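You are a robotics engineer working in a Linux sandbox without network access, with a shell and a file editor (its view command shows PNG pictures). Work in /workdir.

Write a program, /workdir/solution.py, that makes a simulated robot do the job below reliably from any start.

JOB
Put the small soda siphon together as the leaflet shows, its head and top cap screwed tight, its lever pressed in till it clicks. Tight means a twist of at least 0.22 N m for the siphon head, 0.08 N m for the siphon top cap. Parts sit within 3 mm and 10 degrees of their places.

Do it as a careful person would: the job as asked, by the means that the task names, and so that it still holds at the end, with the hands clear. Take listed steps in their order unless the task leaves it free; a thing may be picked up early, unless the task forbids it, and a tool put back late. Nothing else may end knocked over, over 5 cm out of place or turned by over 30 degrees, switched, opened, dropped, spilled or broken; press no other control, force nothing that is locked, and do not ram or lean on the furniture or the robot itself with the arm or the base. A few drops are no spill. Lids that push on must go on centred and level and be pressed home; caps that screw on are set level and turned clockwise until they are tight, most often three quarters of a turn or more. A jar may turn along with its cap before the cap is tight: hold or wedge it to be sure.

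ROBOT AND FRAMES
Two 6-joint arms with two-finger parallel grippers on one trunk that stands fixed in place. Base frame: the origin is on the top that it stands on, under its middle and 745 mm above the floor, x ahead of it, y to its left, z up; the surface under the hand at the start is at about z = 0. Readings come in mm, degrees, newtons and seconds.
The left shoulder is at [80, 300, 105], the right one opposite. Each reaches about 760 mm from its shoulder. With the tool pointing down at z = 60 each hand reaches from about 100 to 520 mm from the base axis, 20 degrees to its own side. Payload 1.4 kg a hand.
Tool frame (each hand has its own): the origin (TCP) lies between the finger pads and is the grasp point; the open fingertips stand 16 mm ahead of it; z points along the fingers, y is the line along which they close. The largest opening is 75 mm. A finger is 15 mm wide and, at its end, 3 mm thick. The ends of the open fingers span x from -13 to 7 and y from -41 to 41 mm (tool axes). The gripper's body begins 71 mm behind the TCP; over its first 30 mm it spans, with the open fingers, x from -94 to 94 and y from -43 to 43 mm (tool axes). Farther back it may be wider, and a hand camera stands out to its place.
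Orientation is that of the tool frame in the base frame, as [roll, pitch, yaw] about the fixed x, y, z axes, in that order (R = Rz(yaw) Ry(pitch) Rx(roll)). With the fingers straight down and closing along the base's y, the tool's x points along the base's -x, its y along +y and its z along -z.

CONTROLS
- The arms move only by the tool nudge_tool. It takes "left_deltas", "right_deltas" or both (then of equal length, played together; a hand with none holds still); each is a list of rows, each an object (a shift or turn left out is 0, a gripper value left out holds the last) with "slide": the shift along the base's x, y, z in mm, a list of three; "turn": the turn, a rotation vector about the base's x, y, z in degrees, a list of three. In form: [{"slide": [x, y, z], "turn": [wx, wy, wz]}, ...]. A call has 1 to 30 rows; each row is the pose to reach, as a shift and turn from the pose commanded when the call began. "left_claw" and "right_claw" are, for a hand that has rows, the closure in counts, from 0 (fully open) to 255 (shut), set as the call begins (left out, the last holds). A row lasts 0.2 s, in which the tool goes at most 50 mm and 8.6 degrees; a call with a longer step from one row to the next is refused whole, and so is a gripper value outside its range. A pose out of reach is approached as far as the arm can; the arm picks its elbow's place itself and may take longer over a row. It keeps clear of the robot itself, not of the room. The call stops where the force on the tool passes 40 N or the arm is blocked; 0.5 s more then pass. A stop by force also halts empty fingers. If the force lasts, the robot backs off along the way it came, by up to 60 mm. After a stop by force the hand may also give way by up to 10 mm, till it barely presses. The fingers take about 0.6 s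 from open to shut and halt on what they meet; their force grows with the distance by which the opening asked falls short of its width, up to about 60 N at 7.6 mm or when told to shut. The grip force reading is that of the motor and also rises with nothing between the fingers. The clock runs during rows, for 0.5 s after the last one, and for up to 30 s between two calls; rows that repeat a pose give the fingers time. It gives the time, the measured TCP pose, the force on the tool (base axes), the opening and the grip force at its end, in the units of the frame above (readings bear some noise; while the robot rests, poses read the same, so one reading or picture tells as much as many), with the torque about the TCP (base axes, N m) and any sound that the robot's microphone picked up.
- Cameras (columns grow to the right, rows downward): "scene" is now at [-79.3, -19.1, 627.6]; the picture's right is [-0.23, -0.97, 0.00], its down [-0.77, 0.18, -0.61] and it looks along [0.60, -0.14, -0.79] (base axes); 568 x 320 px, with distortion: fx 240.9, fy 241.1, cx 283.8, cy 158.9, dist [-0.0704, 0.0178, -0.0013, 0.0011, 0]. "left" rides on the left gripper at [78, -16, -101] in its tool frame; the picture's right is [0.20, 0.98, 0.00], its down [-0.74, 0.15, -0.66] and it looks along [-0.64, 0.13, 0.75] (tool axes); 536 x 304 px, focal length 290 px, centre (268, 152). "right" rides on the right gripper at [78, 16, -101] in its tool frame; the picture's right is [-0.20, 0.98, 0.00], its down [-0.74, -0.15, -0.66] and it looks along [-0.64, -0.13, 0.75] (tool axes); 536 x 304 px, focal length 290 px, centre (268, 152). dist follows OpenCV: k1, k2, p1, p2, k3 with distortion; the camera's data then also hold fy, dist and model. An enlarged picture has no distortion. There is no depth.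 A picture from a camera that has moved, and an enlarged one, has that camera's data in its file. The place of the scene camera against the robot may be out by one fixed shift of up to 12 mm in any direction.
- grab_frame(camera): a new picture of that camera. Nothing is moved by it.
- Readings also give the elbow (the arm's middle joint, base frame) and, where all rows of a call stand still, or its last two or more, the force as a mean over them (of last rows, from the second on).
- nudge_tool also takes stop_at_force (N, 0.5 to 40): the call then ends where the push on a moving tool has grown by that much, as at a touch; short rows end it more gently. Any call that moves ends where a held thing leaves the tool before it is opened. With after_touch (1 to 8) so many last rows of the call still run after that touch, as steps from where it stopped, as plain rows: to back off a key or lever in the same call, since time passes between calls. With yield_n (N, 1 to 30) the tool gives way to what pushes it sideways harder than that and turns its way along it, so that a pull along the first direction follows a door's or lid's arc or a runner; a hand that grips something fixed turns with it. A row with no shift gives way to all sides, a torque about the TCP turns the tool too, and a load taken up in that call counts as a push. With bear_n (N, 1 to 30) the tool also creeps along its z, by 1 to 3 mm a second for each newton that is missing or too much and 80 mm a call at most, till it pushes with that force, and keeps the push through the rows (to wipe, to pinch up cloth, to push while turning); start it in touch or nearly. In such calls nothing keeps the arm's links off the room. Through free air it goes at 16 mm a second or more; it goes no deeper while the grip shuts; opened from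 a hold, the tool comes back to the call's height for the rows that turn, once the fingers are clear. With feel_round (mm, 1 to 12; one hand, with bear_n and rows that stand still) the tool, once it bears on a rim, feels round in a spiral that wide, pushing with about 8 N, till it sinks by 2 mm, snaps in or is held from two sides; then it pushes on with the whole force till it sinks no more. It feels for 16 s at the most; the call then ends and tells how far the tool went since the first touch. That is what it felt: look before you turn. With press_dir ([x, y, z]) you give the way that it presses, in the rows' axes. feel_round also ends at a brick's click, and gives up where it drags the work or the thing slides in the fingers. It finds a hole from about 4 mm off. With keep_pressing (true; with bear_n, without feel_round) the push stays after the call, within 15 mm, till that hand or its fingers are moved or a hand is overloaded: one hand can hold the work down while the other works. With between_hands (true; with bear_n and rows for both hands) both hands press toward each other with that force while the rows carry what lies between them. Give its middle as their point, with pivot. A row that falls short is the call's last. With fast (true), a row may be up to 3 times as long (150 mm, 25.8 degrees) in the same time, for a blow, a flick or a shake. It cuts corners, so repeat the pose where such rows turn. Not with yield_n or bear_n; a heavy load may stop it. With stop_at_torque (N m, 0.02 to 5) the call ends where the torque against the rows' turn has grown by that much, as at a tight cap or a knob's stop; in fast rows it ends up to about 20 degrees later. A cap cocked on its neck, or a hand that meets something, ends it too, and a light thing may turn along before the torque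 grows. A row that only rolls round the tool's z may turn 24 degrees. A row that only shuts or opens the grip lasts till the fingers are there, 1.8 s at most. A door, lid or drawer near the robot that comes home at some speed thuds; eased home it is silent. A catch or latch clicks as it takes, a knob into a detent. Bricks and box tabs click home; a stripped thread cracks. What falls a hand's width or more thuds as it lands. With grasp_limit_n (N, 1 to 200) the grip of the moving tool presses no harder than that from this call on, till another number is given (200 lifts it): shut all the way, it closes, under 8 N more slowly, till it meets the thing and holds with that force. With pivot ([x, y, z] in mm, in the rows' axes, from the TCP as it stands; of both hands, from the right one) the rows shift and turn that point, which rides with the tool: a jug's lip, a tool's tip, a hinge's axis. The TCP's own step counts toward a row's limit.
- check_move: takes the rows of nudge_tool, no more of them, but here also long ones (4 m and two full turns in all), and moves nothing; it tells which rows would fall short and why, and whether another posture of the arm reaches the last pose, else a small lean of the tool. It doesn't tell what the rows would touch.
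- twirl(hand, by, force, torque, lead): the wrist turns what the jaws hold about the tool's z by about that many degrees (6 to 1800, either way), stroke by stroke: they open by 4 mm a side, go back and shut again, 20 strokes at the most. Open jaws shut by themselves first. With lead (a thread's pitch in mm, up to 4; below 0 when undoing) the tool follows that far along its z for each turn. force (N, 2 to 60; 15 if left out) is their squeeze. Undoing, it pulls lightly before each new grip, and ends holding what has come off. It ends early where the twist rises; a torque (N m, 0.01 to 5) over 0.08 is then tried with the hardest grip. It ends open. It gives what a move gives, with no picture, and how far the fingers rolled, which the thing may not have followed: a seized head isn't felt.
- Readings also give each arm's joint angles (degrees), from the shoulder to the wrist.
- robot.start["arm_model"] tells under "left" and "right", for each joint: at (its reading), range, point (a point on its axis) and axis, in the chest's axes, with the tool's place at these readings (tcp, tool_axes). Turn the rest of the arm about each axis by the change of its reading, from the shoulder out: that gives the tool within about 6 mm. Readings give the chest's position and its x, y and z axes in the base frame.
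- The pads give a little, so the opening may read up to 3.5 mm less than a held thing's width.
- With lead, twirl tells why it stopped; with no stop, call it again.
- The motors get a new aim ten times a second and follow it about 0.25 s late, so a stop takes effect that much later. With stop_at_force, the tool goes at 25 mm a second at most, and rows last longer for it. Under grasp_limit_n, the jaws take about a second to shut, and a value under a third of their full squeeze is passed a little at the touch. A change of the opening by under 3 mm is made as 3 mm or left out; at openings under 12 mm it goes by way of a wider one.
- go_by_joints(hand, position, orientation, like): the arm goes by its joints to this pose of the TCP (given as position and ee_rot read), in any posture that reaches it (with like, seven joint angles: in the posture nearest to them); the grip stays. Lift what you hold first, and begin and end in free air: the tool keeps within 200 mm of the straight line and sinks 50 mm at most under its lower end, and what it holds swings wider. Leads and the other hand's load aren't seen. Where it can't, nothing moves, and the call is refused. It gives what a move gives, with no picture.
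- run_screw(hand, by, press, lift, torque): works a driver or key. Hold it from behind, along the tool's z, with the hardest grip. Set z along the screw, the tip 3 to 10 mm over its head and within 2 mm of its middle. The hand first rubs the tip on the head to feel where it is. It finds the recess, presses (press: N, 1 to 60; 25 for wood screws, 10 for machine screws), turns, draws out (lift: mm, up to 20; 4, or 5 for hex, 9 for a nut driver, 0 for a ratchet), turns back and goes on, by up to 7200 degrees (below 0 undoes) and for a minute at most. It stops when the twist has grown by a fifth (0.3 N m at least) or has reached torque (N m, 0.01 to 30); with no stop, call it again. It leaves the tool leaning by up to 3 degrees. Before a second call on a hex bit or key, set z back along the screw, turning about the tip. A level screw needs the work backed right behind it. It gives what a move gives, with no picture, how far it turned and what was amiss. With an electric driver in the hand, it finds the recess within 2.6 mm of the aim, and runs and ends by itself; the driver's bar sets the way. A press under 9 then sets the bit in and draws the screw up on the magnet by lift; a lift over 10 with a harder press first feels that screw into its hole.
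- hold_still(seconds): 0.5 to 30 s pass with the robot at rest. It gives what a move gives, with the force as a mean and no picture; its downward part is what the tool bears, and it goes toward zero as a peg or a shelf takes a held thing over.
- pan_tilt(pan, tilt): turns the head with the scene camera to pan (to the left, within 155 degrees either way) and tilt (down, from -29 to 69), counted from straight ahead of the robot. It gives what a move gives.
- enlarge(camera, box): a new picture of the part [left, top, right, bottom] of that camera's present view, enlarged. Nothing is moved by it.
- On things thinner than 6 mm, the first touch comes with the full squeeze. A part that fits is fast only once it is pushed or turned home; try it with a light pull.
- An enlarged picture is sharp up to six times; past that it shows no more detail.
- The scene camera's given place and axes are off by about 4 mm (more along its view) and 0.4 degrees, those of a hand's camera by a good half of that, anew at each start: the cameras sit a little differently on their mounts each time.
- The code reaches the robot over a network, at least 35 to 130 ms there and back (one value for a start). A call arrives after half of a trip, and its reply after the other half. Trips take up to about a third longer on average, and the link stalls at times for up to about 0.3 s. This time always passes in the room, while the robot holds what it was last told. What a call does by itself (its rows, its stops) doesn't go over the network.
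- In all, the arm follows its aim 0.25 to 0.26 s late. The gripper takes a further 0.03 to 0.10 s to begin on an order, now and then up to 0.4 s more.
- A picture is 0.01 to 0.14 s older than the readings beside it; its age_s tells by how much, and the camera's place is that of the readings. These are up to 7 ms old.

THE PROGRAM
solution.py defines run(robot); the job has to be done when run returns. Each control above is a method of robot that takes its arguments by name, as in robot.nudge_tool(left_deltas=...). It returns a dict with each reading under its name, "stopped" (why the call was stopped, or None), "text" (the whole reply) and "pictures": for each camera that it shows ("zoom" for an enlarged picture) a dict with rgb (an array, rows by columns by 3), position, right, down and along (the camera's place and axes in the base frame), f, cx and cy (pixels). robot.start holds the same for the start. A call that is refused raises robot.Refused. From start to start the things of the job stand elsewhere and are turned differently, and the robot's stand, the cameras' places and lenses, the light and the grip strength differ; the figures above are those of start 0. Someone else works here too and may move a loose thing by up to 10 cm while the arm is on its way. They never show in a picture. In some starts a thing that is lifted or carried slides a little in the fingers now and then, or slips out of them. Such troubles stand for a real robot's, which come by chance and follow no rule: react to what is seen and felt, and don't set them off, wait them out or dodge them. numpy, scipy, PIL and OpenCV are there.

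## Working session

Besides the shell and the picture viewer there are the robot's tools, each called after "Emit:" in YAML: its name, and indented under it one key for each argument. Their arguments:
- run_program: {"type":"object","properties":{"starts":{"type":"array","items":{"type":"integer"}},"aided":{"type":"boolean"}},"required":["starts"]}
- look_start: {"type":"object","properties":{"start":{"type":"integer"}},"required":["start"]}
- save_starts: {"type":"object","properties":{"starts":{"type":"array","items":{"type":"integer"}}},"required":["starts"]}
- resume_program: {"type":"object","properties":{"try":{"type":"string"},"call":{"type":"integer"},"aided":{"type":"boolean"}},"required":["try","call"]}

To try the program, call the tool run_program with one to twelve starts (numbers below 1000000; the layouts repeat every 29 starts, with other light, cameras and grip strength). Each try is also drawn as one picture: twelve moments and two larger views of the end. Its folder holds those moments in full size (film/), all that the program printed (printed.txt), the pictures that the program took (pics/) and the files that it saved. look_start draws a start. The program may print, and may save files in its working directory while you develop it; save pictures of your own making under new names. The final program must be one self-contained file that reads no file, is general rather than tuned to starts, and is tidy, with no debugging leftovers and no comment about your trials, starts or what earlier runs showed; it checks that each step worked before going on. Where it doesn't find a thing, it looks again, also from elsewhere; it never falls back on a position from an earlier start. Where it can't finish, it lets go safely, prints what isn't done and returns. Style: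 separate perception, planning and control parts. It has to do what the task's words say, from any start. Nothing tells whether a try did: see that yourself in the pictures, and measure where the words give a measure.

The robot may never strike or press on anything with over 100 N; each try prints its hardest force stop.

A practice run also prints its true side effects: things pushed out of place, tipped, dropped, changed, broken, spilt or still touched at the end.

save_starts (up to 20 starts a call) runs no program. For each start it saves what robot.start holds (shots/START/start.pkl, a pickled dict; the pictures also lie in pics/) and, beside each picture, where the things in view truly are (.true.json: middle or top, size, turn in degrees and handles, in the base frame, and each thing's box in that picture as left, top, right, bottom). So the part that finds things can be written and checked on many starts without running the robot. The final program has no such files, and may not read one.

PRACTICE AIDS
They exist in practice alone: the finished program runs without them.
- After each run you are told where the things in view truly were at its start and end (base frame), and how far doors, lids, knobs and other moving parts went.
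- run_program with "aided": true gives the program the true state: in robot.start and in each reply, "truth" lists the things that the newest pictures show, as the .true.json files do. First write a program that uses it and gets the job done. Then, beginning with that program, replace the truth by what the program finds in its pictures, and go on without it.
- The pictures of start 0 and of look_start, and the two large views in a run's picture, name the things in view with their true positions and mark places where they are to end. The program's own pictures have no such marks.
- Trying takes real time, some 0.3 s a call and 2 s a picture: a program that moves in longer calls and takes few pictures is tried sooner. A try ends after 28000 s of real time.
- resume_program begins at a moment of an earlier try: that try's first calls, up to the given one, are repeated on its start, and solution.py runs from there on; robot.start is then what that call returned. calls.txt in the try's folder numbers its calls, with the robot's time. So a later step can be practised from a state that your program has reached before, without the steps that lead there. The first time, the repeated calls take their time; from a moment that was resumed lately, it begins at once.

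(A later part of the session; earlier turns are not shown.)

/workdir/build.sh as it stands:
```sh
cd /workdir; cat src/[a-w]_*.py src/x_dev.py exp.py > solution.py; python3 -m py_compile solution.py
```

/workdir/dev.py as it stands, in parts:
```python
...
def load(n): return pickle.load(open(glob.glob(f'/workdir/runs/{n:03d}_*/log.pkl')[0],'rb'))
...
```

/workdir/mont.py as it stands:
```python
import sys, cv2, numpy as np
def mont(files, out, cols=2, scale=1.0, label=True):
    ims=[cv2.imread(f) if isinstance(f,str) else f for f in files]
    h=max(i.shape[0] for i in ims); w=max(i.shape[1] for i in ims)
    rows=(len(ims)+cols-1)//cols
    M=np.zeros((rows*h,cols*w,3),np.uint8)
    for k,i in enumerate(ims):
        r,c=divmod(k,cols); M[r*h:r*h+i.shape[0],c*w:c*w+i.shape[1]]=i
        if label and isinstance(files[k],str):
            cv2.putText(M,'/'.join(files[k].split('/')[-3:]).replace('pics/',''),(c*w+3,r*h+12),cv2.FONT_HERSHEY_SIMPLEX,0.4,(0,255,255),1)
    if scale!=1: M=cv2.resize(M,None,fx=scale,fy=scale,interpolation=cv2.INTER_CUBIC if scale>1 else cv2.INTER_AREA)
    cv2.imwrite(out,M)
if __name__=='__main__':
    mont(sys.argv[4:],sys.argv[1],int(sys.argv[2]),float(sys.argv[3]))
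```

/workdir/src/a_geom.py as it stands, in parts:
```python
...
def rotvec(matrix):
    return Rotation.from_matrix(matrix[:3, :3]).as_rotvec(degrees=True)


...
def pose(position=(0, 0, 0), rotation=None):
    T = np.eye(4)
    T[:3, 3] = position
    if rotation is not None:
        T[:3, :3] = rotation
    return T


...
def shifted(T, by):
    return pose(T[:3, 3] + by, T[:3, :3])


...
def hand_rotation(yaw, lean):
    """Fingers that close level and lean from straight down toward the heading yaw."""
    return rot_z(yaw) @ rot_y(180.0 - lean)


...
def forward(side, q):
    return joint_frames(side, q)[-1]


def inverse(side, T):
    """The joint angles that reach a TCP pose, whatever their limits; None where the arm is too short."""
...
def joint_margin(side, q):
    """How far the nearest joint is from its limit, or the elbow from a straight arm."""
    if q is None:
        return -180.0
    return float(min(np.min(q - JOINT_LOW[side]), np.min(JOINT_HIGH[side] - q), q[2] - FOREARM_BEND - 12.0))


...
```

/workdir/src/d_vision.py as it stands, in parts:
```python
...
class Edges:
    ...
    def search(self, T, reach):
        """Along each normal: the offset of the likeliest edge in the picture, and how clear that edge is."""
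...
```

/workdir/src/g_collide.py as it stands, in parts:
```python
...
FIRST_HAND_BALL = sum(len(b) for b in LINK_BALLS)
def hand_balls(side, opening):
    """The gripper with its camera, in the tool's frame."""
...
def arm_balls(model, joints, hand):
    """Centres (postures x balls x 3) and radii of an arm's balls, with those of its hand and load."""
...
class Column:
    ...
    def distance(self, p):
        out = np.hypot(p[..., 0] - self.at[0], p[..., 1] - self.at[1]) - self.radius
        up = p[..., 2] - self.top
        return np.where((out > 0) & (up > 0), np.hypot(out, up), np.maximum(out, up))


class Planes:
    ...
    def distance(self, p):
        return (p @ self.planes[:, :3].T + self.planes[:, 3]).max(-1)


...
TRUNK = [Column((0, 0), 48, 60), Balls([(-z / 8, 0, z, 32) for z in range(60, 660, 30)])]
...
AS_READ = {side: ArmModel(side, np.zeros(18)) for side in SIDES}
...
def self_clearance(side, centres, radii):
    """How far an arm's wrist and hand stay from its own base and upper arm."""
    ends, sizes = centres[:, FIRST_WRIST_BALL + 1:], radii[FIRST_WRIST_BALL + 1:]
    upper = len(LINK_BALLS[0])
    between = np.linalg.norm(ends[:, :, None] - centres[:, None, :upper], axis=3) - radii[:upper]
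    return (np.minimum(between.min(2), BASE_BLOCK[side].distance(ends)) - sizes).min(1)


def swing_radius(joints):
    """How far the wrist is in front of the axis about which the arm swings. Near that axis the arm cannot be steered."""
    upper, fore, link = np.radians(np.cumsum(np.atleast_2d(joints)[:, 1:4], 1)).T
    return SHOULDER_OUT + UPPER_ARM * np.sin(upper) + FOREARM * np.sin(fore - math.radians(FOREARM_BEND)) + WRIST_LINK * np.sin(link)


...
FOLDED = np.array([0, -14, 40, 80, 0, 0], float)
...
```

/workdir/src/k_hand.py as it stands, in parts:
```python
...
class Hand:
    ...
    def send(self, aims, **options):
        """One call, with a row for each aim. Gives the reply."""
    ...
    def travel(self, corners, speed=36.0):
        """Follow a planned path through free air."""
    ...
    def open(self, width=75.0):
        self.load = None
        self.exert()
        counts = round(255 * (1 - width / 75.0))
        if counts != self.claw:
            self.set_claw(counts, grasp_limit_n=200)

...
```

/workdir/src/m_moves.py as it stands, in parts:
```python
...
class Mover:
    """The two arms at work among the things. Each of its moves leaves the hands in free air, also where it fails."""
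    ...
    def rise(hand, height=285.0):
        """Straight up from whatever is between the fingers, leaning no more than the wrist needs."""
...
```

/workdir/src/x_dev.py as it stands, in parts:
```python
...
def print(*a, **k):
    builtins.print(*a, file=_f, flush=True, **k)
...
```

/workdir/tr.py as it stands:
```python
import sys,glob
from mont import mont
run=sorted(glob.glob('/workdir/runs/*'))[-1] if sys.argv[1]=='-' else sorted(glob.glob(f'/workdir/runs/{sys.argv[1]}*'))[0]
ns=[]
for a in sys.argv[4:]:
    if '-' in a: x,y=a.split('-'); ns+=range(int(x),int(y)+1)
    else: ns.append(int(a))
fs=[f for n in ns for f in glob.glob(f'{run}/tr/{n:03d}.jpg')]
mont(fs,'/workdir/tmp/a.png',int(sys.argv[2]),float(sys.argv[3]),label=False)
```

```bash
cd /workdir; cat src/a_geom.py; cat lib.py
```

```text
import collections
import contextlib
import copy
import functools
import itertools
import math

import cv2
import numpy as np
from scipy import ndimage
from scipy.spatial.transform import Rotation

# =====================================================================================
# Geometry: poses are 4 x 4 matrices, lengths are millimetres, angles are degrees
# =====================================================================================

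SIDES = ('left', 'right')
EX, EY, EZ = np.eye(3)


def other(side):
    return 'right' if side == 'left' else 'left'


def unit(v):
    v = np.asarray(v, float)
    return v / max(np.linalg.norm(v), 1e-12)


def norm(v):
    return float(np.linalg.norm(v))


def wrap(angle):
    return (angle + 180.0) % 360.0 - 180.0


def cross(a, b):
    return np.array([a[1] * b[2] - a[2] * b[1], a[2] * b[0] - a[0] * b[2], a[0] * b[1] - a[1] * b[0]])


def rot(vector):
    """The rotation matrix of a rotation vector."""
    return cv2.Rodrigues(np.radians(np.asarray(vector, float)))[0]


def rotvec(matrix):
    return Rotation.from_matrix(matrix[:3, :3]).as_rotvec(degrees=True)


def rot_x(angle):
    c, s = math.cos(math.radians(angle)), math.sin(math.radians(angle))
    return np.array([[1, 0, 0], [0, c, -s], [0, s, c]])


def rot_y(angle):
    c, s = math.cos(math.radians(angle)), math.sin(math.radians(angle))
    return np.array([[c, 0, s], [0, 1, 0], [-s, 0, c]])


def rot_z(angle):
    c, s = math.cos(math.radians(angle)), math.sin(math.radians(angle))
    return np.array([[c, -s, 0], [s, c, 0], [0, 0, 1]])


def pose(position=(0, 0, 0), rotation=None):
    T = np.eye(4)
    T[:3, 3] = position
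    if rotation is not None:
        T[:3, :3] = rotation
    return T


def inv(T):
    return pose(-T[:3, :3].T @ T[:3, 3], T[:3, :3].T)


def apply(T, points):
    return np.asarray(points, float) @ T[:3, :3].T + T[:3, 3]


def shifted(T, by):
    return pose(T[:3, 3] + by, T[:3, :3])


def turned(T, rotation, about):
    """T turned by a rotation matrix about a point."""
    return pose(about + rotation @ (T[:3, 3] - about), rotation @ T[:3, :3])


def angle_between(a, b):
    return math.degrees(math.atan2(norm(cross(a, b)), float(np.dot(a, b))))


def align(a, b):
    """The smallest rotation that takes direction a to direction b."""
    axis = cross(unit(a), unit(b))
    if norm(axis) < 1e-9:
        if np.dot(a, b) > 0:
            return np.eye(3)
        axis = cross(a, EX if abs(unit(a)[0]) < 0.9 else EY)
    return rot(unit(axis) * angle_between(a, b))


def heading(v):
    return math.degrees(math.atan2(v[1], v[0]))


def direction(angle):
    return np.array([math.cos(math.radians(angle)), math.sin(math.radians(angle)), 0.0])


def gap(A, B):
    """Distance and angle between two poses."""
    cosine = (np.trace(A[:3, :3].T @ B[:3, :3]) - 1) / 2
    return norm(A[:3, 3] - B[:3, 3]), math.degrees(math.acos(min(1.0, max(-1.0, cosine))))


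def blend(A, B, t):
    turn = rotvec(B[:3, :3] @ A[:3, :3].T)
    return pose(A[:3, 3] + t * (B[:3, 3] - A[:3, 3]), rot(turn * t) @ A[:3, :3])


def hand_rotation(yaw, lean):
    """Fingers that close level and lean from straight down toward the heading yaw."""
    return rot_z(yaw) @ rot_y(180.0 - lean)


# =====================================================================================
# Kinematics: joints are (swing, shoulder, elbow, wrist pitch, wrist yaw, roll)
# =====================================================================================

ARM_BASE = {'left': np.array([60.0, 300.0, 105.0]), 'right': np.array([60.0, -300.0, 105.0])}
SHOULDER_OUT, UPPER_ARM, WRIST_LINK = 20.0, 264.0, 74.0
FOREARM, FOREARM_BEND = math.hypot(60, 245), math.degrees(math.atan2(60, 245))
WRIST_TO_TCP = np.array([44.0, 0.0, 166.3])
JOINT_LOW = {side: np.array([swing, -88.0, 2.0, -88.0, -88.0, -118.0]) for side, swing in zip(SIDES, (-173.0, -148.0))}
JOINT_HIGH = {side: np.array([swing, 118.0, 175.0, 88.0, 88.0, 118.0]) for side, swing in zip(SIDES, (148.0, 173.0))}
JOINT_SPRING = np.radians([80.0, 80.0, 80.0, 10.0, 10.0, 10.0])
JOINT_FRICTION = np.array([0.3, 0.45, 0.45, 0.05, 0.04, 0.04])


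def joint_frames(side, q):
    """Frames at the shoulder, the elbow, the wrist's pitch joint, the wrist's middle and the TCP."""
    swing = rot_z(q[0])
    shoulder = pose(ARM_BASE[side] + swing[:, 0] * SHOULDER_OUT, swing @ rot_y(q[1]))
    elbow = pose(apply(shoulder, (0, 0, UPPER_ARM)), swing @ rot_y(q[1] + q[2]))
    pitch = pose(apply(elbow, (-60, 0, 245)), swing @ rot_y(q[1] + q[2] + q[3]))
    wrist = pose(apply(pitch, (0, 0, WRIST_LINK)), pitch[:3, :3] @ rot_x(q[4]))
    tool = wrist[:3, :3] @ rot_z(q[5])
    return shoulder, elbow, pitch, wrist, pose(wrist[:3, 3] + tool @ WRIST_TO_TCP, tool)


def forward(side, q):
    return joint_frames(side, q)[-1]


def inverse(side, T):
    """The joint angles that reach a TCP pose, whatever their limits; None where the arm is too short."""
    w = T[:3, 3] - T[:3, :3] @ WRIST_TO_TCP - ARM_BASE[side]
    swing = heading(w)
    R = rot_z(-swing) @ T[:3, :3]
    yaw = math.degrees(math.asin(max(-1.0, min(1.0, -R[1, 2]))))
    pitch = math.degrees(math.atan2(R[0, 2], R[2, 2]))
    pitch += 360.0 if pitch < -60 else 0.0
    roll = math.degrees(math.atan2(R[1, 0], R[1, 1]))
    out = math.hypot(w[0], w[1]) - SHOULDER_OUT - WRIST_LINK * math.sin(math.radians(pitch))
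    up = w[2] - WRIST_LINK * math.cos(math.radians(pitch))
    cosine = (out * out + up * up - UPPER_ARM ** 2 - FOREARM ** 2) / (2 * UPPER_ARM * FOREARM)
    if abs(cosine) > 1:
        return None
    bend = math.acos(cosine)
    shoulder = math.degrees(math.atan2(out, up) - math.atan2(FOREARM * math.sin(bend), UPPER_ARM + FOREARM * cosine))
    elbow = math.degrees(bend) + FOREARM_BEND
    return np.array([swing, shoulder, elbow, pitch - shoulder - elbow, yaw, roll])


def levers(side, q, point):
    """Each joint's torque (N m) for a unit force (N) at a point of the tool's frame and for a unit torque, along x, y and z."""
    shoulder, elbow, pitch, wrist, tool = joint_frames(side, q)
    axes = np.array([EZ, shoulder[:3, 1], elbow[:3, 1], pitch[:3, 1], wrist[:3, 0], wrist[:3, 2]])
    centres = np.array([ARM_BASE[side]] + [F[:3, 3] for F in (shoulder, elbow, pitch, wrist, wrist)])
    return np.c_[np.cross(axes, apply(tool, point) - centres) / 1000, axes]


def joint_margin(side, q):
    """How far the nearest joint is from its limit, or the elbow from a straight arm."""
    if q is None:
        return -180.0
    return float(min(np.min(q - JOINT_LOW[side]), np.min(JOINT_HIGH[side] - q), q[2] - FOREARM_BEND - 12.0))


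def outreach(side, q):
    """How far the TCP is from the axis about which the arm swings."""
    return norm((forward(side, q)[:3, 3] - ARM_BASE[side])[:2])


def read_joints(side, reply):
    j = reply[side + '_joint angles']
    s = -1.0 if side == 'left' else 1.0
    return np.array([s * j[0], j[1], j[3], j[4], s * (j[5] - 90.0), s * j[6]])


def read_pose(side, reply):
    return pose(reply[side + '_position'], Rotation.from_euler('xyz', reply[side + '_ee_rot'], degrees=True).as_matrix())
import glob, pickle, os, numpy as np
_src = ''.join(open(f).read() for f in sorted(glob.glob('/workdir/src/[a-w]_*.py')))
exec(_src)
np.set_printoptions(precision=2, suppress=True, linewidth=200)
def trace(*a, **k): pass
def rundir(r='-'): return sorted(glob.glob('/workdir/runs/*'))[-1] if r == '-' else sorted(glob.glob(f'/workdir/runs/{r}*'))[0]
def log(r='-'):
    out = []
    with open(rundir(r) + '/log.pkl', 'rb') as f:
        while True:
            try: out.append(pickle.load(f))
            except EOFError: return out
def tview(r, n):
    d = pickle.load(open(f'{rundir(r)}/tr/{n:03d}.pkl', 'rb'))
    v = View(dict(rgb=d['rgb'], f=d['f'][0], fy=d['f'][1], cx=d['centre'][0] + .5, cy=d['centre'][1] + .5, dist=d['dist']), d['frame'])
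    return v, d
class _U(pickle.Unpickler):
    def persistent_load(s, k): return None if k[0] == 'robot' else {'cls': globals(), 'part': PARTS, 'body': BODIES, 'shape': SHAPES}[k[0]][k[1]]
def ck(r, k): return _U(open(f'{rundir(r)}/ck_{k}.pkl', 'rb')).load()[0]
Thing.former = None
```

```bash
cd /workdir; python3 tr.py 071_start43 3 0.6 129 133 140 149 154 155 156 157 144
```

```text
(no output)
```

View /workdir/tmp/a.png

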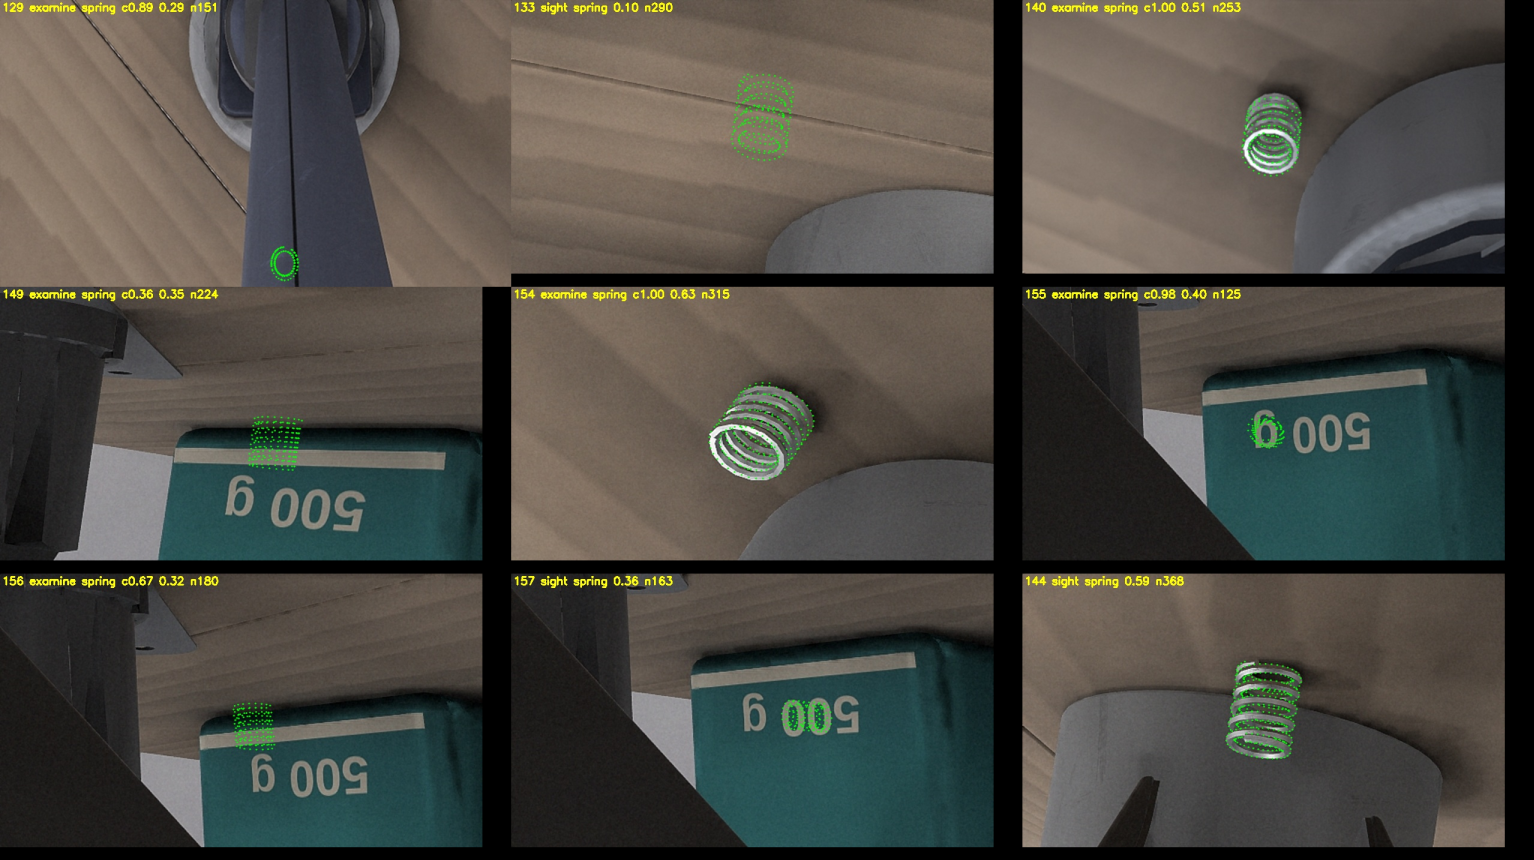

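```bash
cd /workdir; cat src/d_vision.py | sed -n 1,135p; grep -l check_move *.py bak/* 2>/dev/null | head; cat runs/07[01]*/out.txt runs/06*/out.txt | grep "sight spring" | awk '{print int($5*20)/20}' | sort | uniq -c
```

```text
# =====================================================================================
# Perception: fitting shapes to the edges in pictures
# =====================================================================================

TONES = np.array([[0.3, 0.5, 0.2], [1.1, -1.1, 0.0], [0.65, 0.65, -1.3]], np.float32).T
TINTS = np.array([[1, 0, -1], [-0.5, 1, -0.5]], np.float32).T
CIRCLE = np.array([direction(angle) for angle in range(0, 360, 30)])


class View:
    """A picture with its camera. The camera's frame has x to the right, y down and z along the view."""

    def __init__(self, picture, frame=None):
        self.rgb = np.ascontiguousarray(picture['rgb'])
        self.frame = self.given_frame(picture) if frame is None else frame
        self.f = np.array([picture['f'], picture.get('fy', picture['f'])], float)
        self.centre = np.array([picture['cx'], picture['cy']], float) - 0.5
        self.dist = np.array(picture['dist'], float) if picture.get('dist') is not None else None
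        self.size = np.array(self.rgb.shape[1::-1])
        self.covers = []
        self._tone = {}

    @staticmethod
    def given_frame(picture):
        u, _, vt = np.linalg.svd(np.array([picture['right'], picture['down'], picture['along']], float).T)
        return pose(picture['position'], u @ vt)

    @property
    def eye(self):
        return self.frame[:3, 3]

    def project(self, points):
        p = (np.asarray(points, float) - self.eye) @ self.frame[:3, :3]
        xy = p[..., :2] / np.maximum(p[..., 2:], 1.0)
        if self.dist is not None:
            k1, k2, p1, p2, k3 = self.dist
            x, y = xy[..., 0], xy[..., 1]
            r2 = np.minimum(x * x + y * y, 4.0)
            scale = 1 + r2 * (k1 + r2 * (k2 + r2 * k3))
            xy = np.stack([x * scale + 2 * p1 * x * y + p2 * (r2 + 2 * x * x),
                           y * scale + p1 * (r2 + 2 * y * y) + 2 * p2 * x * y], -1)
        return xy * self.f + self.centre

    def ray(self, pixel):
        xy = (np.asarray(pixel, float) - self.centre) / self.f
        if self.dist is not None:
            xy = cv2.undistortPoints(xy.reshape(1, 1, 2), np.eye(3), self.dist).ravel()
        return unit(self.frame[:3, :3] @ np.append(xy, 1.0))

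    def on_level(self, pixel, height):
        d = self.ray(pixel)
        return self.eye + d * (height - self.eye[2]) / min(d[2], -1e-3)

    def depth(self, point):
        return float((point - self.eye) @ self.frame[:3, 2])

    def scale(self, point):
        """Pixels to the millimetre."""
        return self.f[0] / max(self.depth(point), 20.0)

    def holds(self, pixels, border=3):
        return np.all((pixels >= border) & (pixels <= self.size - 1 - border), -1)

    def smooth(self, blur):
        if blur not in self._tone:
            self._tone[blur] = cv2.GaussianBlur(self.rgb.astype(np.float32), (0, 0), blur) + 25.0
        return self._tone[blur]

    def tone(self, blur):
        """Brightness and two colour differences, all relative, so that the exposure matters little."""
        return np.log(self.smooth(blur)) @ TONES

    def tints(self, blur):
        """How warm and how green each pixel is."""
        return np.log(self.smooth(blur) - 15) @ TINTS

    def sample(self, picture, points):
        """A picture's values, in this view, at some points."""
        pixels = self.project(points).astype(np.float32)
        values = cv2.remap(picture, pixels if pixels.ndim == 3 else pixels[None], None, cv2.INTER_LINEAR)
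        return values if pixels.ndim == 3 else values[0]

    def shadow(self, balls, grow):
        """The pixels that some balls cover, grown by so many millimetres."""
        mask = np.zeros(self.size[::-1], np.uint8)
        for ball in balls:
            if self.depth(ball[:3]) > ball[3] and angle_between(ball[:3] - self.eye, self.frame[:3, 2]) < 62:
                rim = self.project(ball[:3] + (ball[3] + grow) * CIRCLE @ align(EZ, ball[:3] - self.eye).T)
                cv2.fillConvexPoly(mask, np.round(rim).astype(np.int32), 1)
        return mask > 0


class Edges:
    """The edges of a shape that one view should show."""

    def __init__(self, view, shape, T, spacing=5.0, covers=()):
        step = max(spacing / view.scale(apply(T, shape.middle)), 0.25)
        points, tangents, weights = shape.edges(apply(inv(T), view.eye), step)
        world = apply(T, points)
        keep = view.holds(view.project(world)) & ((world - view.eye) @ view.frame[:3, 2] > 5)
        for cover, where in list(covers) + view.covers:
            back = inv(where)
            if keep.any():
                keep[keep] = ~cover.hides(apply(back, world[keep]), apply(back, view.eye))
        self.view, self.points, self.tangents, self.weights = view, points[keep], tangents[keep], weights[keep]

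    def __len__(self):
        return len(self.points)

    def pixels(self, T):
        """Where the edge points lie in the picture, and the normals there."""
        at = self.view.project(apply(T, self.points))
        along = self.view.project(apply(T, self.points + 0.05 * self.tangents)) - at
        along /= np.maximum(np.linalg.norm(along, axis=1)[:, None], 1e-9)
        return at, np.c_[-along[:, 1], along[:, 0]]

    def search(self, T, reach):
        """Along each normal: the offset of the likeliest edge in the picture, and how clear that edge is."""
        at, normals = self.pixels(T)
        steps = np.arange(-math.ceil(reach) - 1.0, math.ceil(reach) + 1.01, 0.5)
        picture = self.view.smooth(0.8 if reach < 5 else 1.2)
        profile = 0
        for slide in (-2.0, 0.0, 2.0):
            grid = (at + slide * np.c_[normals[:, 1], -normals[:, 0]])[:, None] + steps[None, :, None] * normals[:, None]
            profile = profile + cv2.remap(picture, grid.astype(np.float32), None, cv2.INTER_LINEAR, borderMode=cv2.BORDER_REPLICATE) / 3
        slope = np.linalg.norm(((profile[:, 2:] - profile[:, :-2]) / profile.mean(1, keepdims=True)) @ TONES, axis=2)
        peak = (slope[:, 1:-1] >= slope[:, :-2]) & (slope[:, 1:-1] > slope[:, 2:])
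        clear = slope[:, 1:-1] ** 2 / (slope[:, 1:-1] ** 2 + 0.035 ** 2)
        best = np.argmax(peak * np.sqrt(slope[:, 1:-1]) * clear * np.exp(-(steps[2:-2] / reach) ** 2), 1)
        i = np.arange(len(at))
        a, b, c = slope[i, best], slope[i, best + 1], slope[i, best + 2]
        offset = steps[2:-2][best] + 0.25 * np.clip((a - c) / np.minimum(a - 2 * b + c, -1e-9), -1, 1)
        return at + offset[:, None] * normals, normals, clear[i, best] * peak[i, best]
      1 0
      2 0.05
      1 0.1
      2 0.15
      1 0.35
      1 0.4
      5 0.45
     11 0.5
     37 0.55
     48 0.6
      9 0.65
```

```bash
cd /workdir; cat src/d_vision.py | sed -n 135,280p; cat src/e_calib.py | sed -n 1,50p
```

```text
        return at + offset[:, None] * normals, normals, clear[i, best] * peak[i, best]


class Fit:
    """A fitted pose, with the share of its edges that were found and its covariance (shift, turn)."""

    def __init__(self, T, score=0.0, count=0, covariance=None):
        self.T, self.score, self.count = T, score, count
        self.covariance = np.eye(6) * 1e4 if covariance is None else covariance

    @property
    def position(self):
        return self.T[:3, 3]

    @property
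    def axis(self):
        return self.T[:3, 2]


def stiffness(shift=10.0, lean=5.0, spin=10.0, axis=EZ, rise=None):
    """The weight of a guess at a pose, from its spread across and along an axis."""
    along = np.outer(axis, axis)
    across = np.eye(3) - along
    K = np.zeros((6, 6))
    K[:3, :3] = across / shift ** 2 + along / (shift if rise is None else rise) ** 2
    K[3:, 3:] = across / lean ** 2 + along / spin ** 2
    return K


def refine(views, shape, start, guess=None, K=None, reaches=(8, 5, 3, 2, 1.5), covers=()):
    """Move a shape till its edges lie on those of the pictures. The guess, with its weight K, steadies it."""
    T = start.copy()
    guess = start if guess is None else guess
    K = stiffness() if K is None else K
    H = K
    for reach in reaches:
        edges = [e for e in (Edges(v, shape, T, covers=covers) for v in views) if len(e) > 3]
        if not edges:
            return Fit(T)
        for _ in range(2):
            marks = [e.search(T, reach) for e in edges]
            for _ in range(3):
                middle = apply(T, shape.middle)
                H = K.copy()
                g = K @ np.r_[apply(guess, shape.middle) - middle, rotvec(guess[:3, :3] @ T[:3, :3].T)]
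                for e, (target, normals, clear) in zip(edges, marks):
                    world = apply(T, e.points)
                    at = e.view.project(world)
                    miss = ((target - at) * normals).sum(1)
                    push = np.stack([((e.view.project(world + 0.01 * d) - at) * normals).sum(1) * 100 for d in np.eye(3)], 1)
                    J = np.c_[push, np.radians(np.cross(world - middle, push))]
                    spread = 0.3 * reach
                    w = e.weights * clear / (1 + (miss / spread) ** 2) ** 2 / (spread + 0.5) ** 2
                    H += (J.T * w) @ J
                    g += J.T @ (w * miss)
                step = np.linalg.solve(H, g)
                T = shifted(turned(T, rot(step[3:]), middle), step[:3])
    score, count = judge(views, shape, T, covers)
    return Fit(T, score, count, np.linalg.inv(H))


def judge(views, shape, T, covers=()):
    """The share of a shape's edges that the pictures show in their places, and the number looked for."""
    found = total = 0.0
    for e in (Edges(v, shape, T, covers=covers) for v in views):
        if len(e):
            target, normals, clear = e.search(T, 3.0)
            miss = ((target - e.pixels(T)[0]) * normals).sum(1)
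            found += float((e.weights * clear * np.exp(-(miss / 1.3) ** 2)).sum())
            total += float(e.weights.sum())
    return found / max(total, 8.0), total


def direction_maps(view, shrink):
    """For eight directions: how much like an edge across that direction each pixel of the shrunk picture is."""
    key = ('directions', shrink)
    if key not in view._tone:
        tone = cv2.resize(view.tone(0.8 if shrink < 2 else 1.2), None, fx=1 / shrink, fy=1 / shrink, interpolation=cv2.INTER_AREA)
        gx, gy = (cv2.Sobel(tone, cv2.CV_32F, *d, scale=1 / 8) for d in ((1, 0), (0, 1)))
        xx, yy, xy = (gx * gx).sum(2), (gy * gy).sum(2), (gx * gy).sum(2)
        maps = []
        for a in np.arange(8) * np.pi / 8:
            across = (xx - yy) * math.cos(2 * a) + 2 * xy * math.sin(2 * a)
            likeness = np.maximum(across / (xx + yy + 0.035 ** 2), 0) ** 1.5
            maps.append(cv2.GaussianBlur(cv2.dilate(likeness.astype(np.float32), np.ones((2, 2), np.uint8)), (0, 0), 0.8))
        view._tone[key] = maps
    return view._tone[key]


def slide_search(view, shape, T, reach, shrink=2, covers=(), keep=2):
    """Slide a shape's edges over the picture by up to reach millimetres; gives the best (score, pose) pairs."""
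    edges = Edges(view, shape, T, spacing=3.0 * shrink, covers=covers)
    if len(edges) < 8:
        return []
    middle = apply(T, shape.middle)
    n = min(int(reach * view.scale(middle) / shrink) + 1, 150)
    maps = [cv2.copyMakeBorder(m, n + 1, n + 1, n + 1, n + 1, cv2.BORDER_CONSTANT, value=0.15) for m in direction_maps(view, shrink)]
    at, normals = edges.pixels(T)
    bins = np.round(np.arctan2(normals[:, 1], normals[:, 0]) * 8 / np.pi).astype(int) % 8
    total = np.zeros((2 * n + 1, 2 * n + 1), np.float32)
    for (x, y), b, w in zip(np.round((at + 0.5) / shrink).astype(int), bins, edges.weights):
        total += np.float32(w) * maps[b][y + 1:y + 2 * n + 2, x + 1:x + 2 * n + 2]
    total /= edges.weights.sum()
    found = []
    for _ in range(keep):
        y, x = np.unravel_index(np.argmax(total), total.shape)
        ray = view.ray(view.project(middle) + shrink * np.array([x - n, y - n]))
        found.append((float(total[y, x]), shifted(T, view.eye + ray * norm(middle - view.eye) - middle)))
        total[max(y - 3, 0):y + 4, max(x - 3, 0):x + 4] = 0
    return found


def locate(views, shape, guesses, reach, K, covers=(), tries=4, shrink=2):
    """Find a shape near any of the guessed poses. The first view is searched, and all of them fit it."""
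    starts = [(score, T, guess) for guess in guesses for score, T in slide_search(views[0], shape, guess, reach, shrink, covers)]
    starts.sort(key=lambda s: -s[0])
    fits = [refine(views, shape, T, guess, K, covers=covers) for _, T, guess in starts[:tries]]
    return max(fits, key=lambda f: f.score, default=Fit(guesses[0]))


def spin_search(views, shape, T):
    """Turn a shape about its z. Gives the best fit if no other turn comes near it, or else None."""
    def glimpse(view, T):
        shrink = int(np.clip(round(0.8 * view.scale(apply(T, shape.middle))), 2, 5))
        edges = Edges(view, shape, T, spacing=2.0 * shrink)
        if not len(edges):
            return 0.0
        at, normals = edges.pixels(T)
        x, y = (at / shrink).astype(int).T
        bins = np.round(np.arctan2(normals[:, 1], normals[:, 0]) * 8 / np.pi).astype(int) % 8
        return float(edges.weights @ (np.array(direction_maps(view, shrink))[bins, y, x] - 0.25))

    def evidence(fit):
        return fit.count * (fit.score - 0.3)

    poses = [T @ pose(rotation=rot_z(turn)) for turn in range(0, 360, 2)]
    glimpses = np.array([sum(glimpse(view, T) for view in views) for T in poses])
    peaks = np.flatnonzero(glimpses == ndimage.maximum_filter1d(glimpses, 15, mode='wrap'))
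    fits = [refine(views, shape, poses[k], K=stiffness(0.15, 0.3, 4)) for k in peaks[np.argsort(-glimpses[peaks])[:4]]]
    best, second = sorted(fits + [Fit(T)], key=evidence, reverse=True)[:2]
    print('   spin', [(round(heading(f.T[:3, 0]), 1), round(evidence(f)), round(f.score, 2), round(float(f.covariance[5, 5]) ** 0.5, 2)) for f in fits])  # dev
    return best if evidence(best) > 5 + 1.5 * max(evidence(second), 0) else None


# =====================================================================================
# Perception: where the hands truly are, learnt from things that stand on the table
# =====================================================================================

class ArmModel:
    """The errors of an arm's readings: six joint offsets, then a shift and a turn each of its base and of its tool."""

    MEAN = np.array([-0.15, 0.9, -0.2, 0, 0, 0, 0, 0, -3, -0.1, -0.8, -0.1, -0.9, 0.2, -2.5, 0, 0.4, 0])
    SPREAD = np.array([0.4, 0.5, 0.4, 2.5, 2.5, 2.5, 12, 12, 12, 0.4, 0.3, 0.3, 0.7, 0.7, 0.7, 0.25, 0.25, 0.25])

    def __init__(self, side, values=MEAN):
        self.side = side
        self.set(values.copy())

    def set(self, values):
        self.values, self.offsets = values, values[:6]
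        self.base = shifted(turned(np.eye(4), rot(values[9:12]), ARM_BASE[self.side]), values[6:9])
        self.tool = pose(values[12:15], rot(values[15:18]))

    def true_pose(self, joints):
        return self.base @ forward(self.side, joints + self.offsets) @ self.tool

    def joints_for(self, T):
        """The joint readings at which the hand truly has this pose, or None."""
        joints = inverse(self.side, inv(self.base) @ T @ inv(self.tool))
        return None if joints is None else joints - self.offsets

    def predict(self, joints, point, axis):
        """Where a point and a direction of the tool's frame truly are, and how these depend on the errors."""
        shoulder, elbow, pitch, wrist, tool = (self.base @ F for F in joint_frames(self.side, joints + self.offsets))
        T = tool @ self.tool
        foot = ARM_BASE[self.side] + self.values[6:9]
        point, axis = apply(T, point), T[:3, :3] @ axis
        hinges = [(self.base[:3, 2], foot)] + [(F[:3, 1], F[:3, 3]) for F in (shoulder, elbow, pitch)]
        hinges += [(wrist[:3, 0], wrist[:3, 3]), (wrist[:3, 2], wrist[:3, 3])]
        hinges += [(a, foot) for a in np.eye(3)] + [(a, T[:3, 3]) for a in T[:3, :3].T]
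        axes, centres = (np.array(c) for c in zip(*hinges))
        turns = np.c_[np.radians(np.cross(axes, point - centres)), np.cross(axes, axis)[:, :2]]
        shifts = np.c_[np.vstack([np.eye(3), tool[:3, :3].T]), np.zeros((6, 2))]
        return np.r_[point, np.degrees(axis[:2])], np.vstack([turns[:6], shifts[:3], turns[6:9], shifts[3:], turns[9:]]).T


class Calibration:
    """Both arms' errors, fitted to all sightings of landmarks: upright things of known height that have not moved."""

    FLOOR = np.diag(np.array([0.35, 0.35, 0.3, 0.2, 0.2]) ** 2)
    TILT = np.array([[1, 0, 0, 0, 0, 0], [0, 1, 0, 0, 0, 0], [0, 0, 1, 0, 0, 0], [0, 0, 0, 0, 1, 0], [0, 0, 0, -1, 0, 0]], float)
    COLUMNS = {'left': slice(0, 18), 'right': slice(18, 36)}
```

```bash
cd /workdir; cat > exp.py <<'EOF'
def run(robot):
    import re
    m = Mover(robot); out = []
    for hand in m.hands.values():
        m.rise(hand); hand.travel([hand.joints, FOLDED])
    rng = np.random.default_rng(1)
    for side, s in (('left', -1), ('right', 1)):
        hand = m.hands[side]
        S = np.array([s * 60, -14, 75, 70, 0, 0.]); hand.travel([hand.joints, S])
        for opening in (34.0, 75.0):
            hand.open(opening); hand.send([hand.aim] * 4)
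            hb = hand_balls(side, opening); n = 0
            while n < (200 if side == 'left' else 60):
                p = np.r_[rng.uniform(-110, 130), -s * rng.uniform(-60, 170), rng.choice([rng.uniform(15, 60), rng.uniform(15, 330)])]
                T = pose(p, hand_rotation(rng.uniform(-180, 180), rng.uniform(0, 80)))
                q = inverse(side, T)
                if joint_margin(side, q) < 4: continue
                up = inverse(side, shifted(T, (0, -s * 60, 60)))
                if joint_margin(side, up) < 4: continue
                path = np.vstack([np.linspace(hand.aim, up, 9)[1:], np.linspace(up, q, 21)[1:]])
                c, r = arm_balls(AS_READ[side], path, hb)
                tr = np.min([(o.distance(c) - r).min(1) for o in TRUNK], 0)
                own = self_clearance(side, c, r)
                if own.min() < 10 or swing_radius(path).min() < 40 or tr[:9].min() < 30 or not -25 < tr[-1] < 5: continue
                start = forward(side, hand.aim)
                rows = [{'slide': (A[:3, 3] - start[:3, 3]).tolist(), 'turn': rotvec(A[:3, :3] @ start[:3, :3].T).tolist()} for A in (forward(side, a) for a in path)]
                try: r = robot.check_move(**{side + '_deltas': rows})
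                except robot.Refused as e:
                    print('refused', e); continue
                n += 1
                out.append(dict(side=side, opening=opening, path=path, text=r['text']))
                if n < 4: print(tr.round(), r['text'])
        hand.travel([hand.joints, FOLDED])
    pickle.dump(out, open('probe.pkl', 'wb'))
EOF
sh build.sh
```

```text
(no output)
```

Emit:
run_program:
  starts: [43]
  aided: true

```text
start 43: the program ran to its end; ended at 70 s after 536 calls; force stops 0; side effects: none; picture: runs/072_start43/film.png
truly, at the start (base frame, mm): small siphon bottle middle [417.0, 292.0, 93.0], turned -160.0 degrees; neck seal middle [333.0, 125.0, 6.0], turned -100.0 degrees; dip tube middle [493.0, 188.0, 100.0], turned -133.0 degrees; valve plunger middle [181.0, 175.0, 19.0], turned 179.0 degrees; siphon head middle [214.0, 116.0, 13.0], turned -120.0 degrees; siphon lever middle [238.0, -293.0, 7.0], turned -36.0 degrees; siphon top cap middle [267.0, 14.0, 14.0], turned 83.0 degrees; tube stand middle [492.0, 188.0, 25.0], turned -133.0 degrees; bicarbonate box middle [131.0, -513.0, 85.0], turned -145.0 degrees; siphon leaflet middle [717.0, 110.0, 133.0], turned -134.0 degrees
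truly, at the end (base frame, mm): small siphon bottle middle [417.0, 292.0, 93.0], turned -160.0 degrees; neck seal middle [333.0, 125.0, 6.0], turned -100.0 degrees; dip tube middle [493.0, 188.0, 100.0], turned -133.0 degrees; valve plunger middle [181.0, 175.0, 19.0], turned 179.0 degrees; siphon head middle [214.0, 116.0, 13.0], turned -120.0 degrees; siphon lever middle [238.0, -293.0, 7.0], turned -36.0 degrees; siphon top cap middle [267.0, 14.0, 14.0], turned 83.0 degrees
```

```bash
cd /workdir; cut -c1-600 runs/072_start43/out.txt | head -30
```

```text
[152. 119.  86.  63.  58.  34.  36.  35.  33.  31.  30.  28.  27.  25.  24.  22.  21.  19.  18.  17.  16.  15.  15.  13.   9.   5.   2.  -0.] every row is in reach
[156. 141. 120.  94.  69.  47.  36.  41.  38.  36.  32.  29.  26.  23.  21.  18.  16.  14.  12.  10.   8.   5.   3.   0.  -2.  -3.  -4.  -5.] left hand would fall short: row 23, 24, 25, 26, 27, 28 (row 23: the arm would meet the robot's body; short by 3.0 mm and 0.0 degrees; no clear posture reaches the last pose from here; it does with the tool turned by [-10.0, 11.0, 0.0] degrees about the base axes)
[150. 116.  83.  62.  60.  40.  47.  73.  70.  67.  64.  61.  58.  55.  51.  48.  44.  41.  37.  33.  29.  25.  21.  17.  13.  10.   6.   3.] every row is in reach
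[128. 108.  88.  72.  58.  47.  38.  36.  33.  30.  27.  24.  22.  20.  18.  16.  15.  14.  12.  10.   8.   7.   6.   4.   3.   1.   1.  -1.] left hand would fall short: row 27, 28 (row 27: the arm would meet the robot's body; short by 6.0 mm and 0.0 degrees; no clear posture reaches the last pose from here; it does with the tool turned by [-6.0, 13.0, -2.0] degrees about the base axes)
[133. 110.  84.  68.  68.  81.  62.  53.  48.  44.  40.  36.  32.  27.  24.  20.  16.  12.   8.   4.   1.  -2.  -5.  -7. -10. -12. -15. -17.] left hand would fall short: row 22, 23, 24, 25, 26, 27, 28 (row 22: the arm would meet the robot's body; short by 3.0 mm and 0.0 degrees; no clear posture reaches the last pose from here)
[138. 120.  95.  73.  55.  42.  35.  36.  34.  31.  29.  27.  24.  22.  19.  17.  14.  12.  10.   9.   8.   6.   5.   2.   0.  -1.  -3.  -4.] every row is in reach
[149. 129. 109.  91.  77.  65.  54.  46.  43.  41.  38.  36.  34.  32.  28.  25.  22.  19.  16.  14.  12.  11.   9.   7.   5.   4.   3.   1.] right hand would fall short: row 28 (row 28: the arm would meet the robot's body; short by 4.0 mm and 0.0 degrees; no clear posture reaches the last pose from here)
[143. 119.  98.  82.  69.  58.  47.  42.  39.  36.  33.  31.  28.  26.  24.  21.  19.  16.  14.  12.  10.   8.   7.   5.   4.   3.   1.  -1.] every row is in reach
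[153. 136. 112.  89.  72.  60.  49.  37.  35.  33.  32.  31.  29.  26.  24.  22.  20.  17.  14.  11.   9.   7.   5.   4.   3.   2.   0.  -2.] every row is in reach
[116.  87.  57.  34.  30.  38.  31.  48.  44.  40.  37.  33.  30.  27.  24.  22.  19.  16.  14.  12.   9.   7.   5.   2.  -0.  -2.  -4.  -6.] every row is in reach
[132. 116.  99.  78.  56.  41.  39.  53.  50.  46.  43.  40.  37.  35.  32.  29.  25.  22.  19.  16.  14.  11.   9.   7.   5.   2.  -1.  -4.] right hand would fall short: row 27, 28 (row 27: the arm would meet the robot's body; short by 4.0 mm and 0.0 degrees; no clear posture reaches the last pose from here; it does with the tool turned by [-4.0, 14.0, 1.0] degrees about the base axes)
[122.  97.  77.  60.  37.  31.  41.  65.  61.  57.  54.  50.  47.  44.  40.  37.  33.  30.  27.  24.  21.  18.  15.  13.  11.   8.   6.   3.] every row is in reach
```

```bash
cd /workdir; cat > p1.py <<'EOF'
from lib import *
import re
out = pickle.load(open('runs/072_start43/probe.pkl', 'rb'))
rows = []
for o in out:
    hb = hand_balls(o['side'], o['opening']); c, r = arm_balls(AS_READ[o['side']], o['path'], hb)
    d = np.array([ob.distance(c) - r for ob in TRUNK])  # obstacle, posture, ball
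    tr = d.min((0, 2))
    m = re.search(r"\(row (\d+): ([^;]*);", o['text'])
    if m:
        k = int(m.group(1)) - 1
        ob, b = np.unravel_index(np.argmin(d[:, k]), d[:, k].shape)
        rows.append(('hit', round(tr[k], 1), round(tr[k - 1], 1), ob, b - FIRST_HAND_BALL, c[k, b].round(), o['side'], o['opening'], m.group(2)[-12:]))
    else:
        k = np.argmin(tr); ob, b = np.unravel_index(np.argmin(d[:, k]), d[:, k].shape)
        rows.append(('ok', round(tr[k], 1), 0, ob, b - FIRST_HAND_BALL, c[k, b].round(), o['side'], o['opening'], ''))
hits = sorted([r for r in rows if r[0] == 'hit'], key=lambda r: -r[1])
print(len(hits), len(rows)); print(np.percentile([r[1] for r in hits], [0, 10, 25, 50, 75, 90, 99, 100]))
for r in hits[:25]: print(r)
EOF
python3 p1.py
```

```text
215 520
[-21.3  -11.46  -6.65  -1.8    1.05   4.34   8.37   8.7 ]
('hit', np.float64(8.7), np.float64(10.4), np.int64(1), np.int64(45), array([16., 32., 79.]), 'left', 75.0, "robot's body")
('hit', np.float64(8.5), np.float64(10.9), np.int64(0), np.int64(29), array([20., 32., 71.]), 'left', 75.0, "robot's body")
('hit', np.float64(8.4), np.float64(9.4), np.int64(1), np.int64(33), array([ 42., -10.,  98.]), 'right', 34.0, "robot's body")
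('hit', np.float64(8.2), np.float64(10.7), np.int64(0), np.int64(19), array([ 57., -10.,  75.]), 'left', 75.0, "robot's body")
('hit', np.float64(6.6), np.float64(8.6), np.int64(0), np.int64(28), array([ 45., -35.,  31.]), 'right', 34.0, "robot's body")
('hit', np.float64(6.4), np.float64(8.2), np.int64(0), np.int64(45), array([47., 33., 40.]), 'left', 75.0, "robot's body")
('hit', np.float64(6.2), np.float64(7.2), np.int64(0), np.int64(28), array([56., 10., 39.]), 'left', 34.0, "robot's body")
('hit', np.float64(6.2), np.float64(7.0), np.int64(0), np.int64(43), array([57., 10., 35.]), 'left', 75.0, "robot's body")
('hit', np.float64(6.2), np.float64(9.0), np.int64(0), np.int64(28), array([ 18., -54.,  35.]), 'right', 34.0, "robot's body")
('hit', np.float64(6.0), np.float64(7.8), np.int64(0), np.int64(45), array([ 49., -28.,  40.]), 'right', 75.0, "robot's body")
('hit', np.float64(5.8), np.float64(8.4), np.int64(1), np.int64(13), array([24., 37., 99.]), 'left', 75.0, "robot's body")
('hit', np.float64(5.7), np.float64(7.7), np.int64(0), np.int64(28), array([46., 32., 40.]), 'left', 34.0, "robot's body")
('hit', np.float64(5.5), np.float64(7.7), np.int64(1), np.int64(28), array([17., 28., 87.]), 'left', 75.0, "robot's body")
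('hit', np.float64(5.4), np.float64(6.9), np.int64(0), np.int64(34), array([ 39., -33.,  75.]), 'right', 34.0, "robot's body")
('hit', np.float64(5.2), np.float64(6.6), np.int64(0), np.int64(28), array([55., 11., 41.]), 'left', 34.0, "robot's body")
('hit', np.float64(5.2), np.float64(7.7), np.int64(0), np.int64(45), array([31., 46., 37.]), 'left', 34.0, "robot's body")
('hit', np.float64(5.2), np.float64(8.2), np.int64(0), np.int64(28), array([11., 55., 42.]), 'left', 75.0, "robot's body")
('hit', np.float64(5.0), np.float64(7.1), np.int64(0), np.int64(28), array([51., 22., 27.]), 'left', 34.0, "robot's body")
('hit', np.float64(4.9), np.float64(8.4), np.int64(0), np.int64(13), array([28., 37., 79.]), 'left', 34.0, "robot's body")
('hit', np.float64(4.7), np.float64(7.4), np.int64(0), np.int64(28), array([-11.,  54.,  28.]), 'left', 75.0, "robot's body")
('hit', np.float64(4.6), np.float64(5.5), np.int64(0), np.int64(28), array([ 54., -10.,  46.]), 'right', 75.0, "robot's body")
('hit', np.float64(4.5), np.float64(7.5), np.int64(0), np.int64(19), array([56., 11., 72.]), 'left', 75.0, "robot's body")
('hit', np.float64(4.1), np.float64(6.4), np.int64(0), np.int64(40), array([35., 45., 58.]), 'left', 34.0, "robot's body")
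('hit', np.float64(3.9), np.float64(6.3), np.int64(0), np.int64(28), array([26., 48., 46.]), 'left', 75.0, "robot's body")
('hit', np.float64(3.7), np.float64(6.2), np.int64(0), np.int64(45), array([17., 51., 42.]), 'left', 75.0, "robot's body")
```

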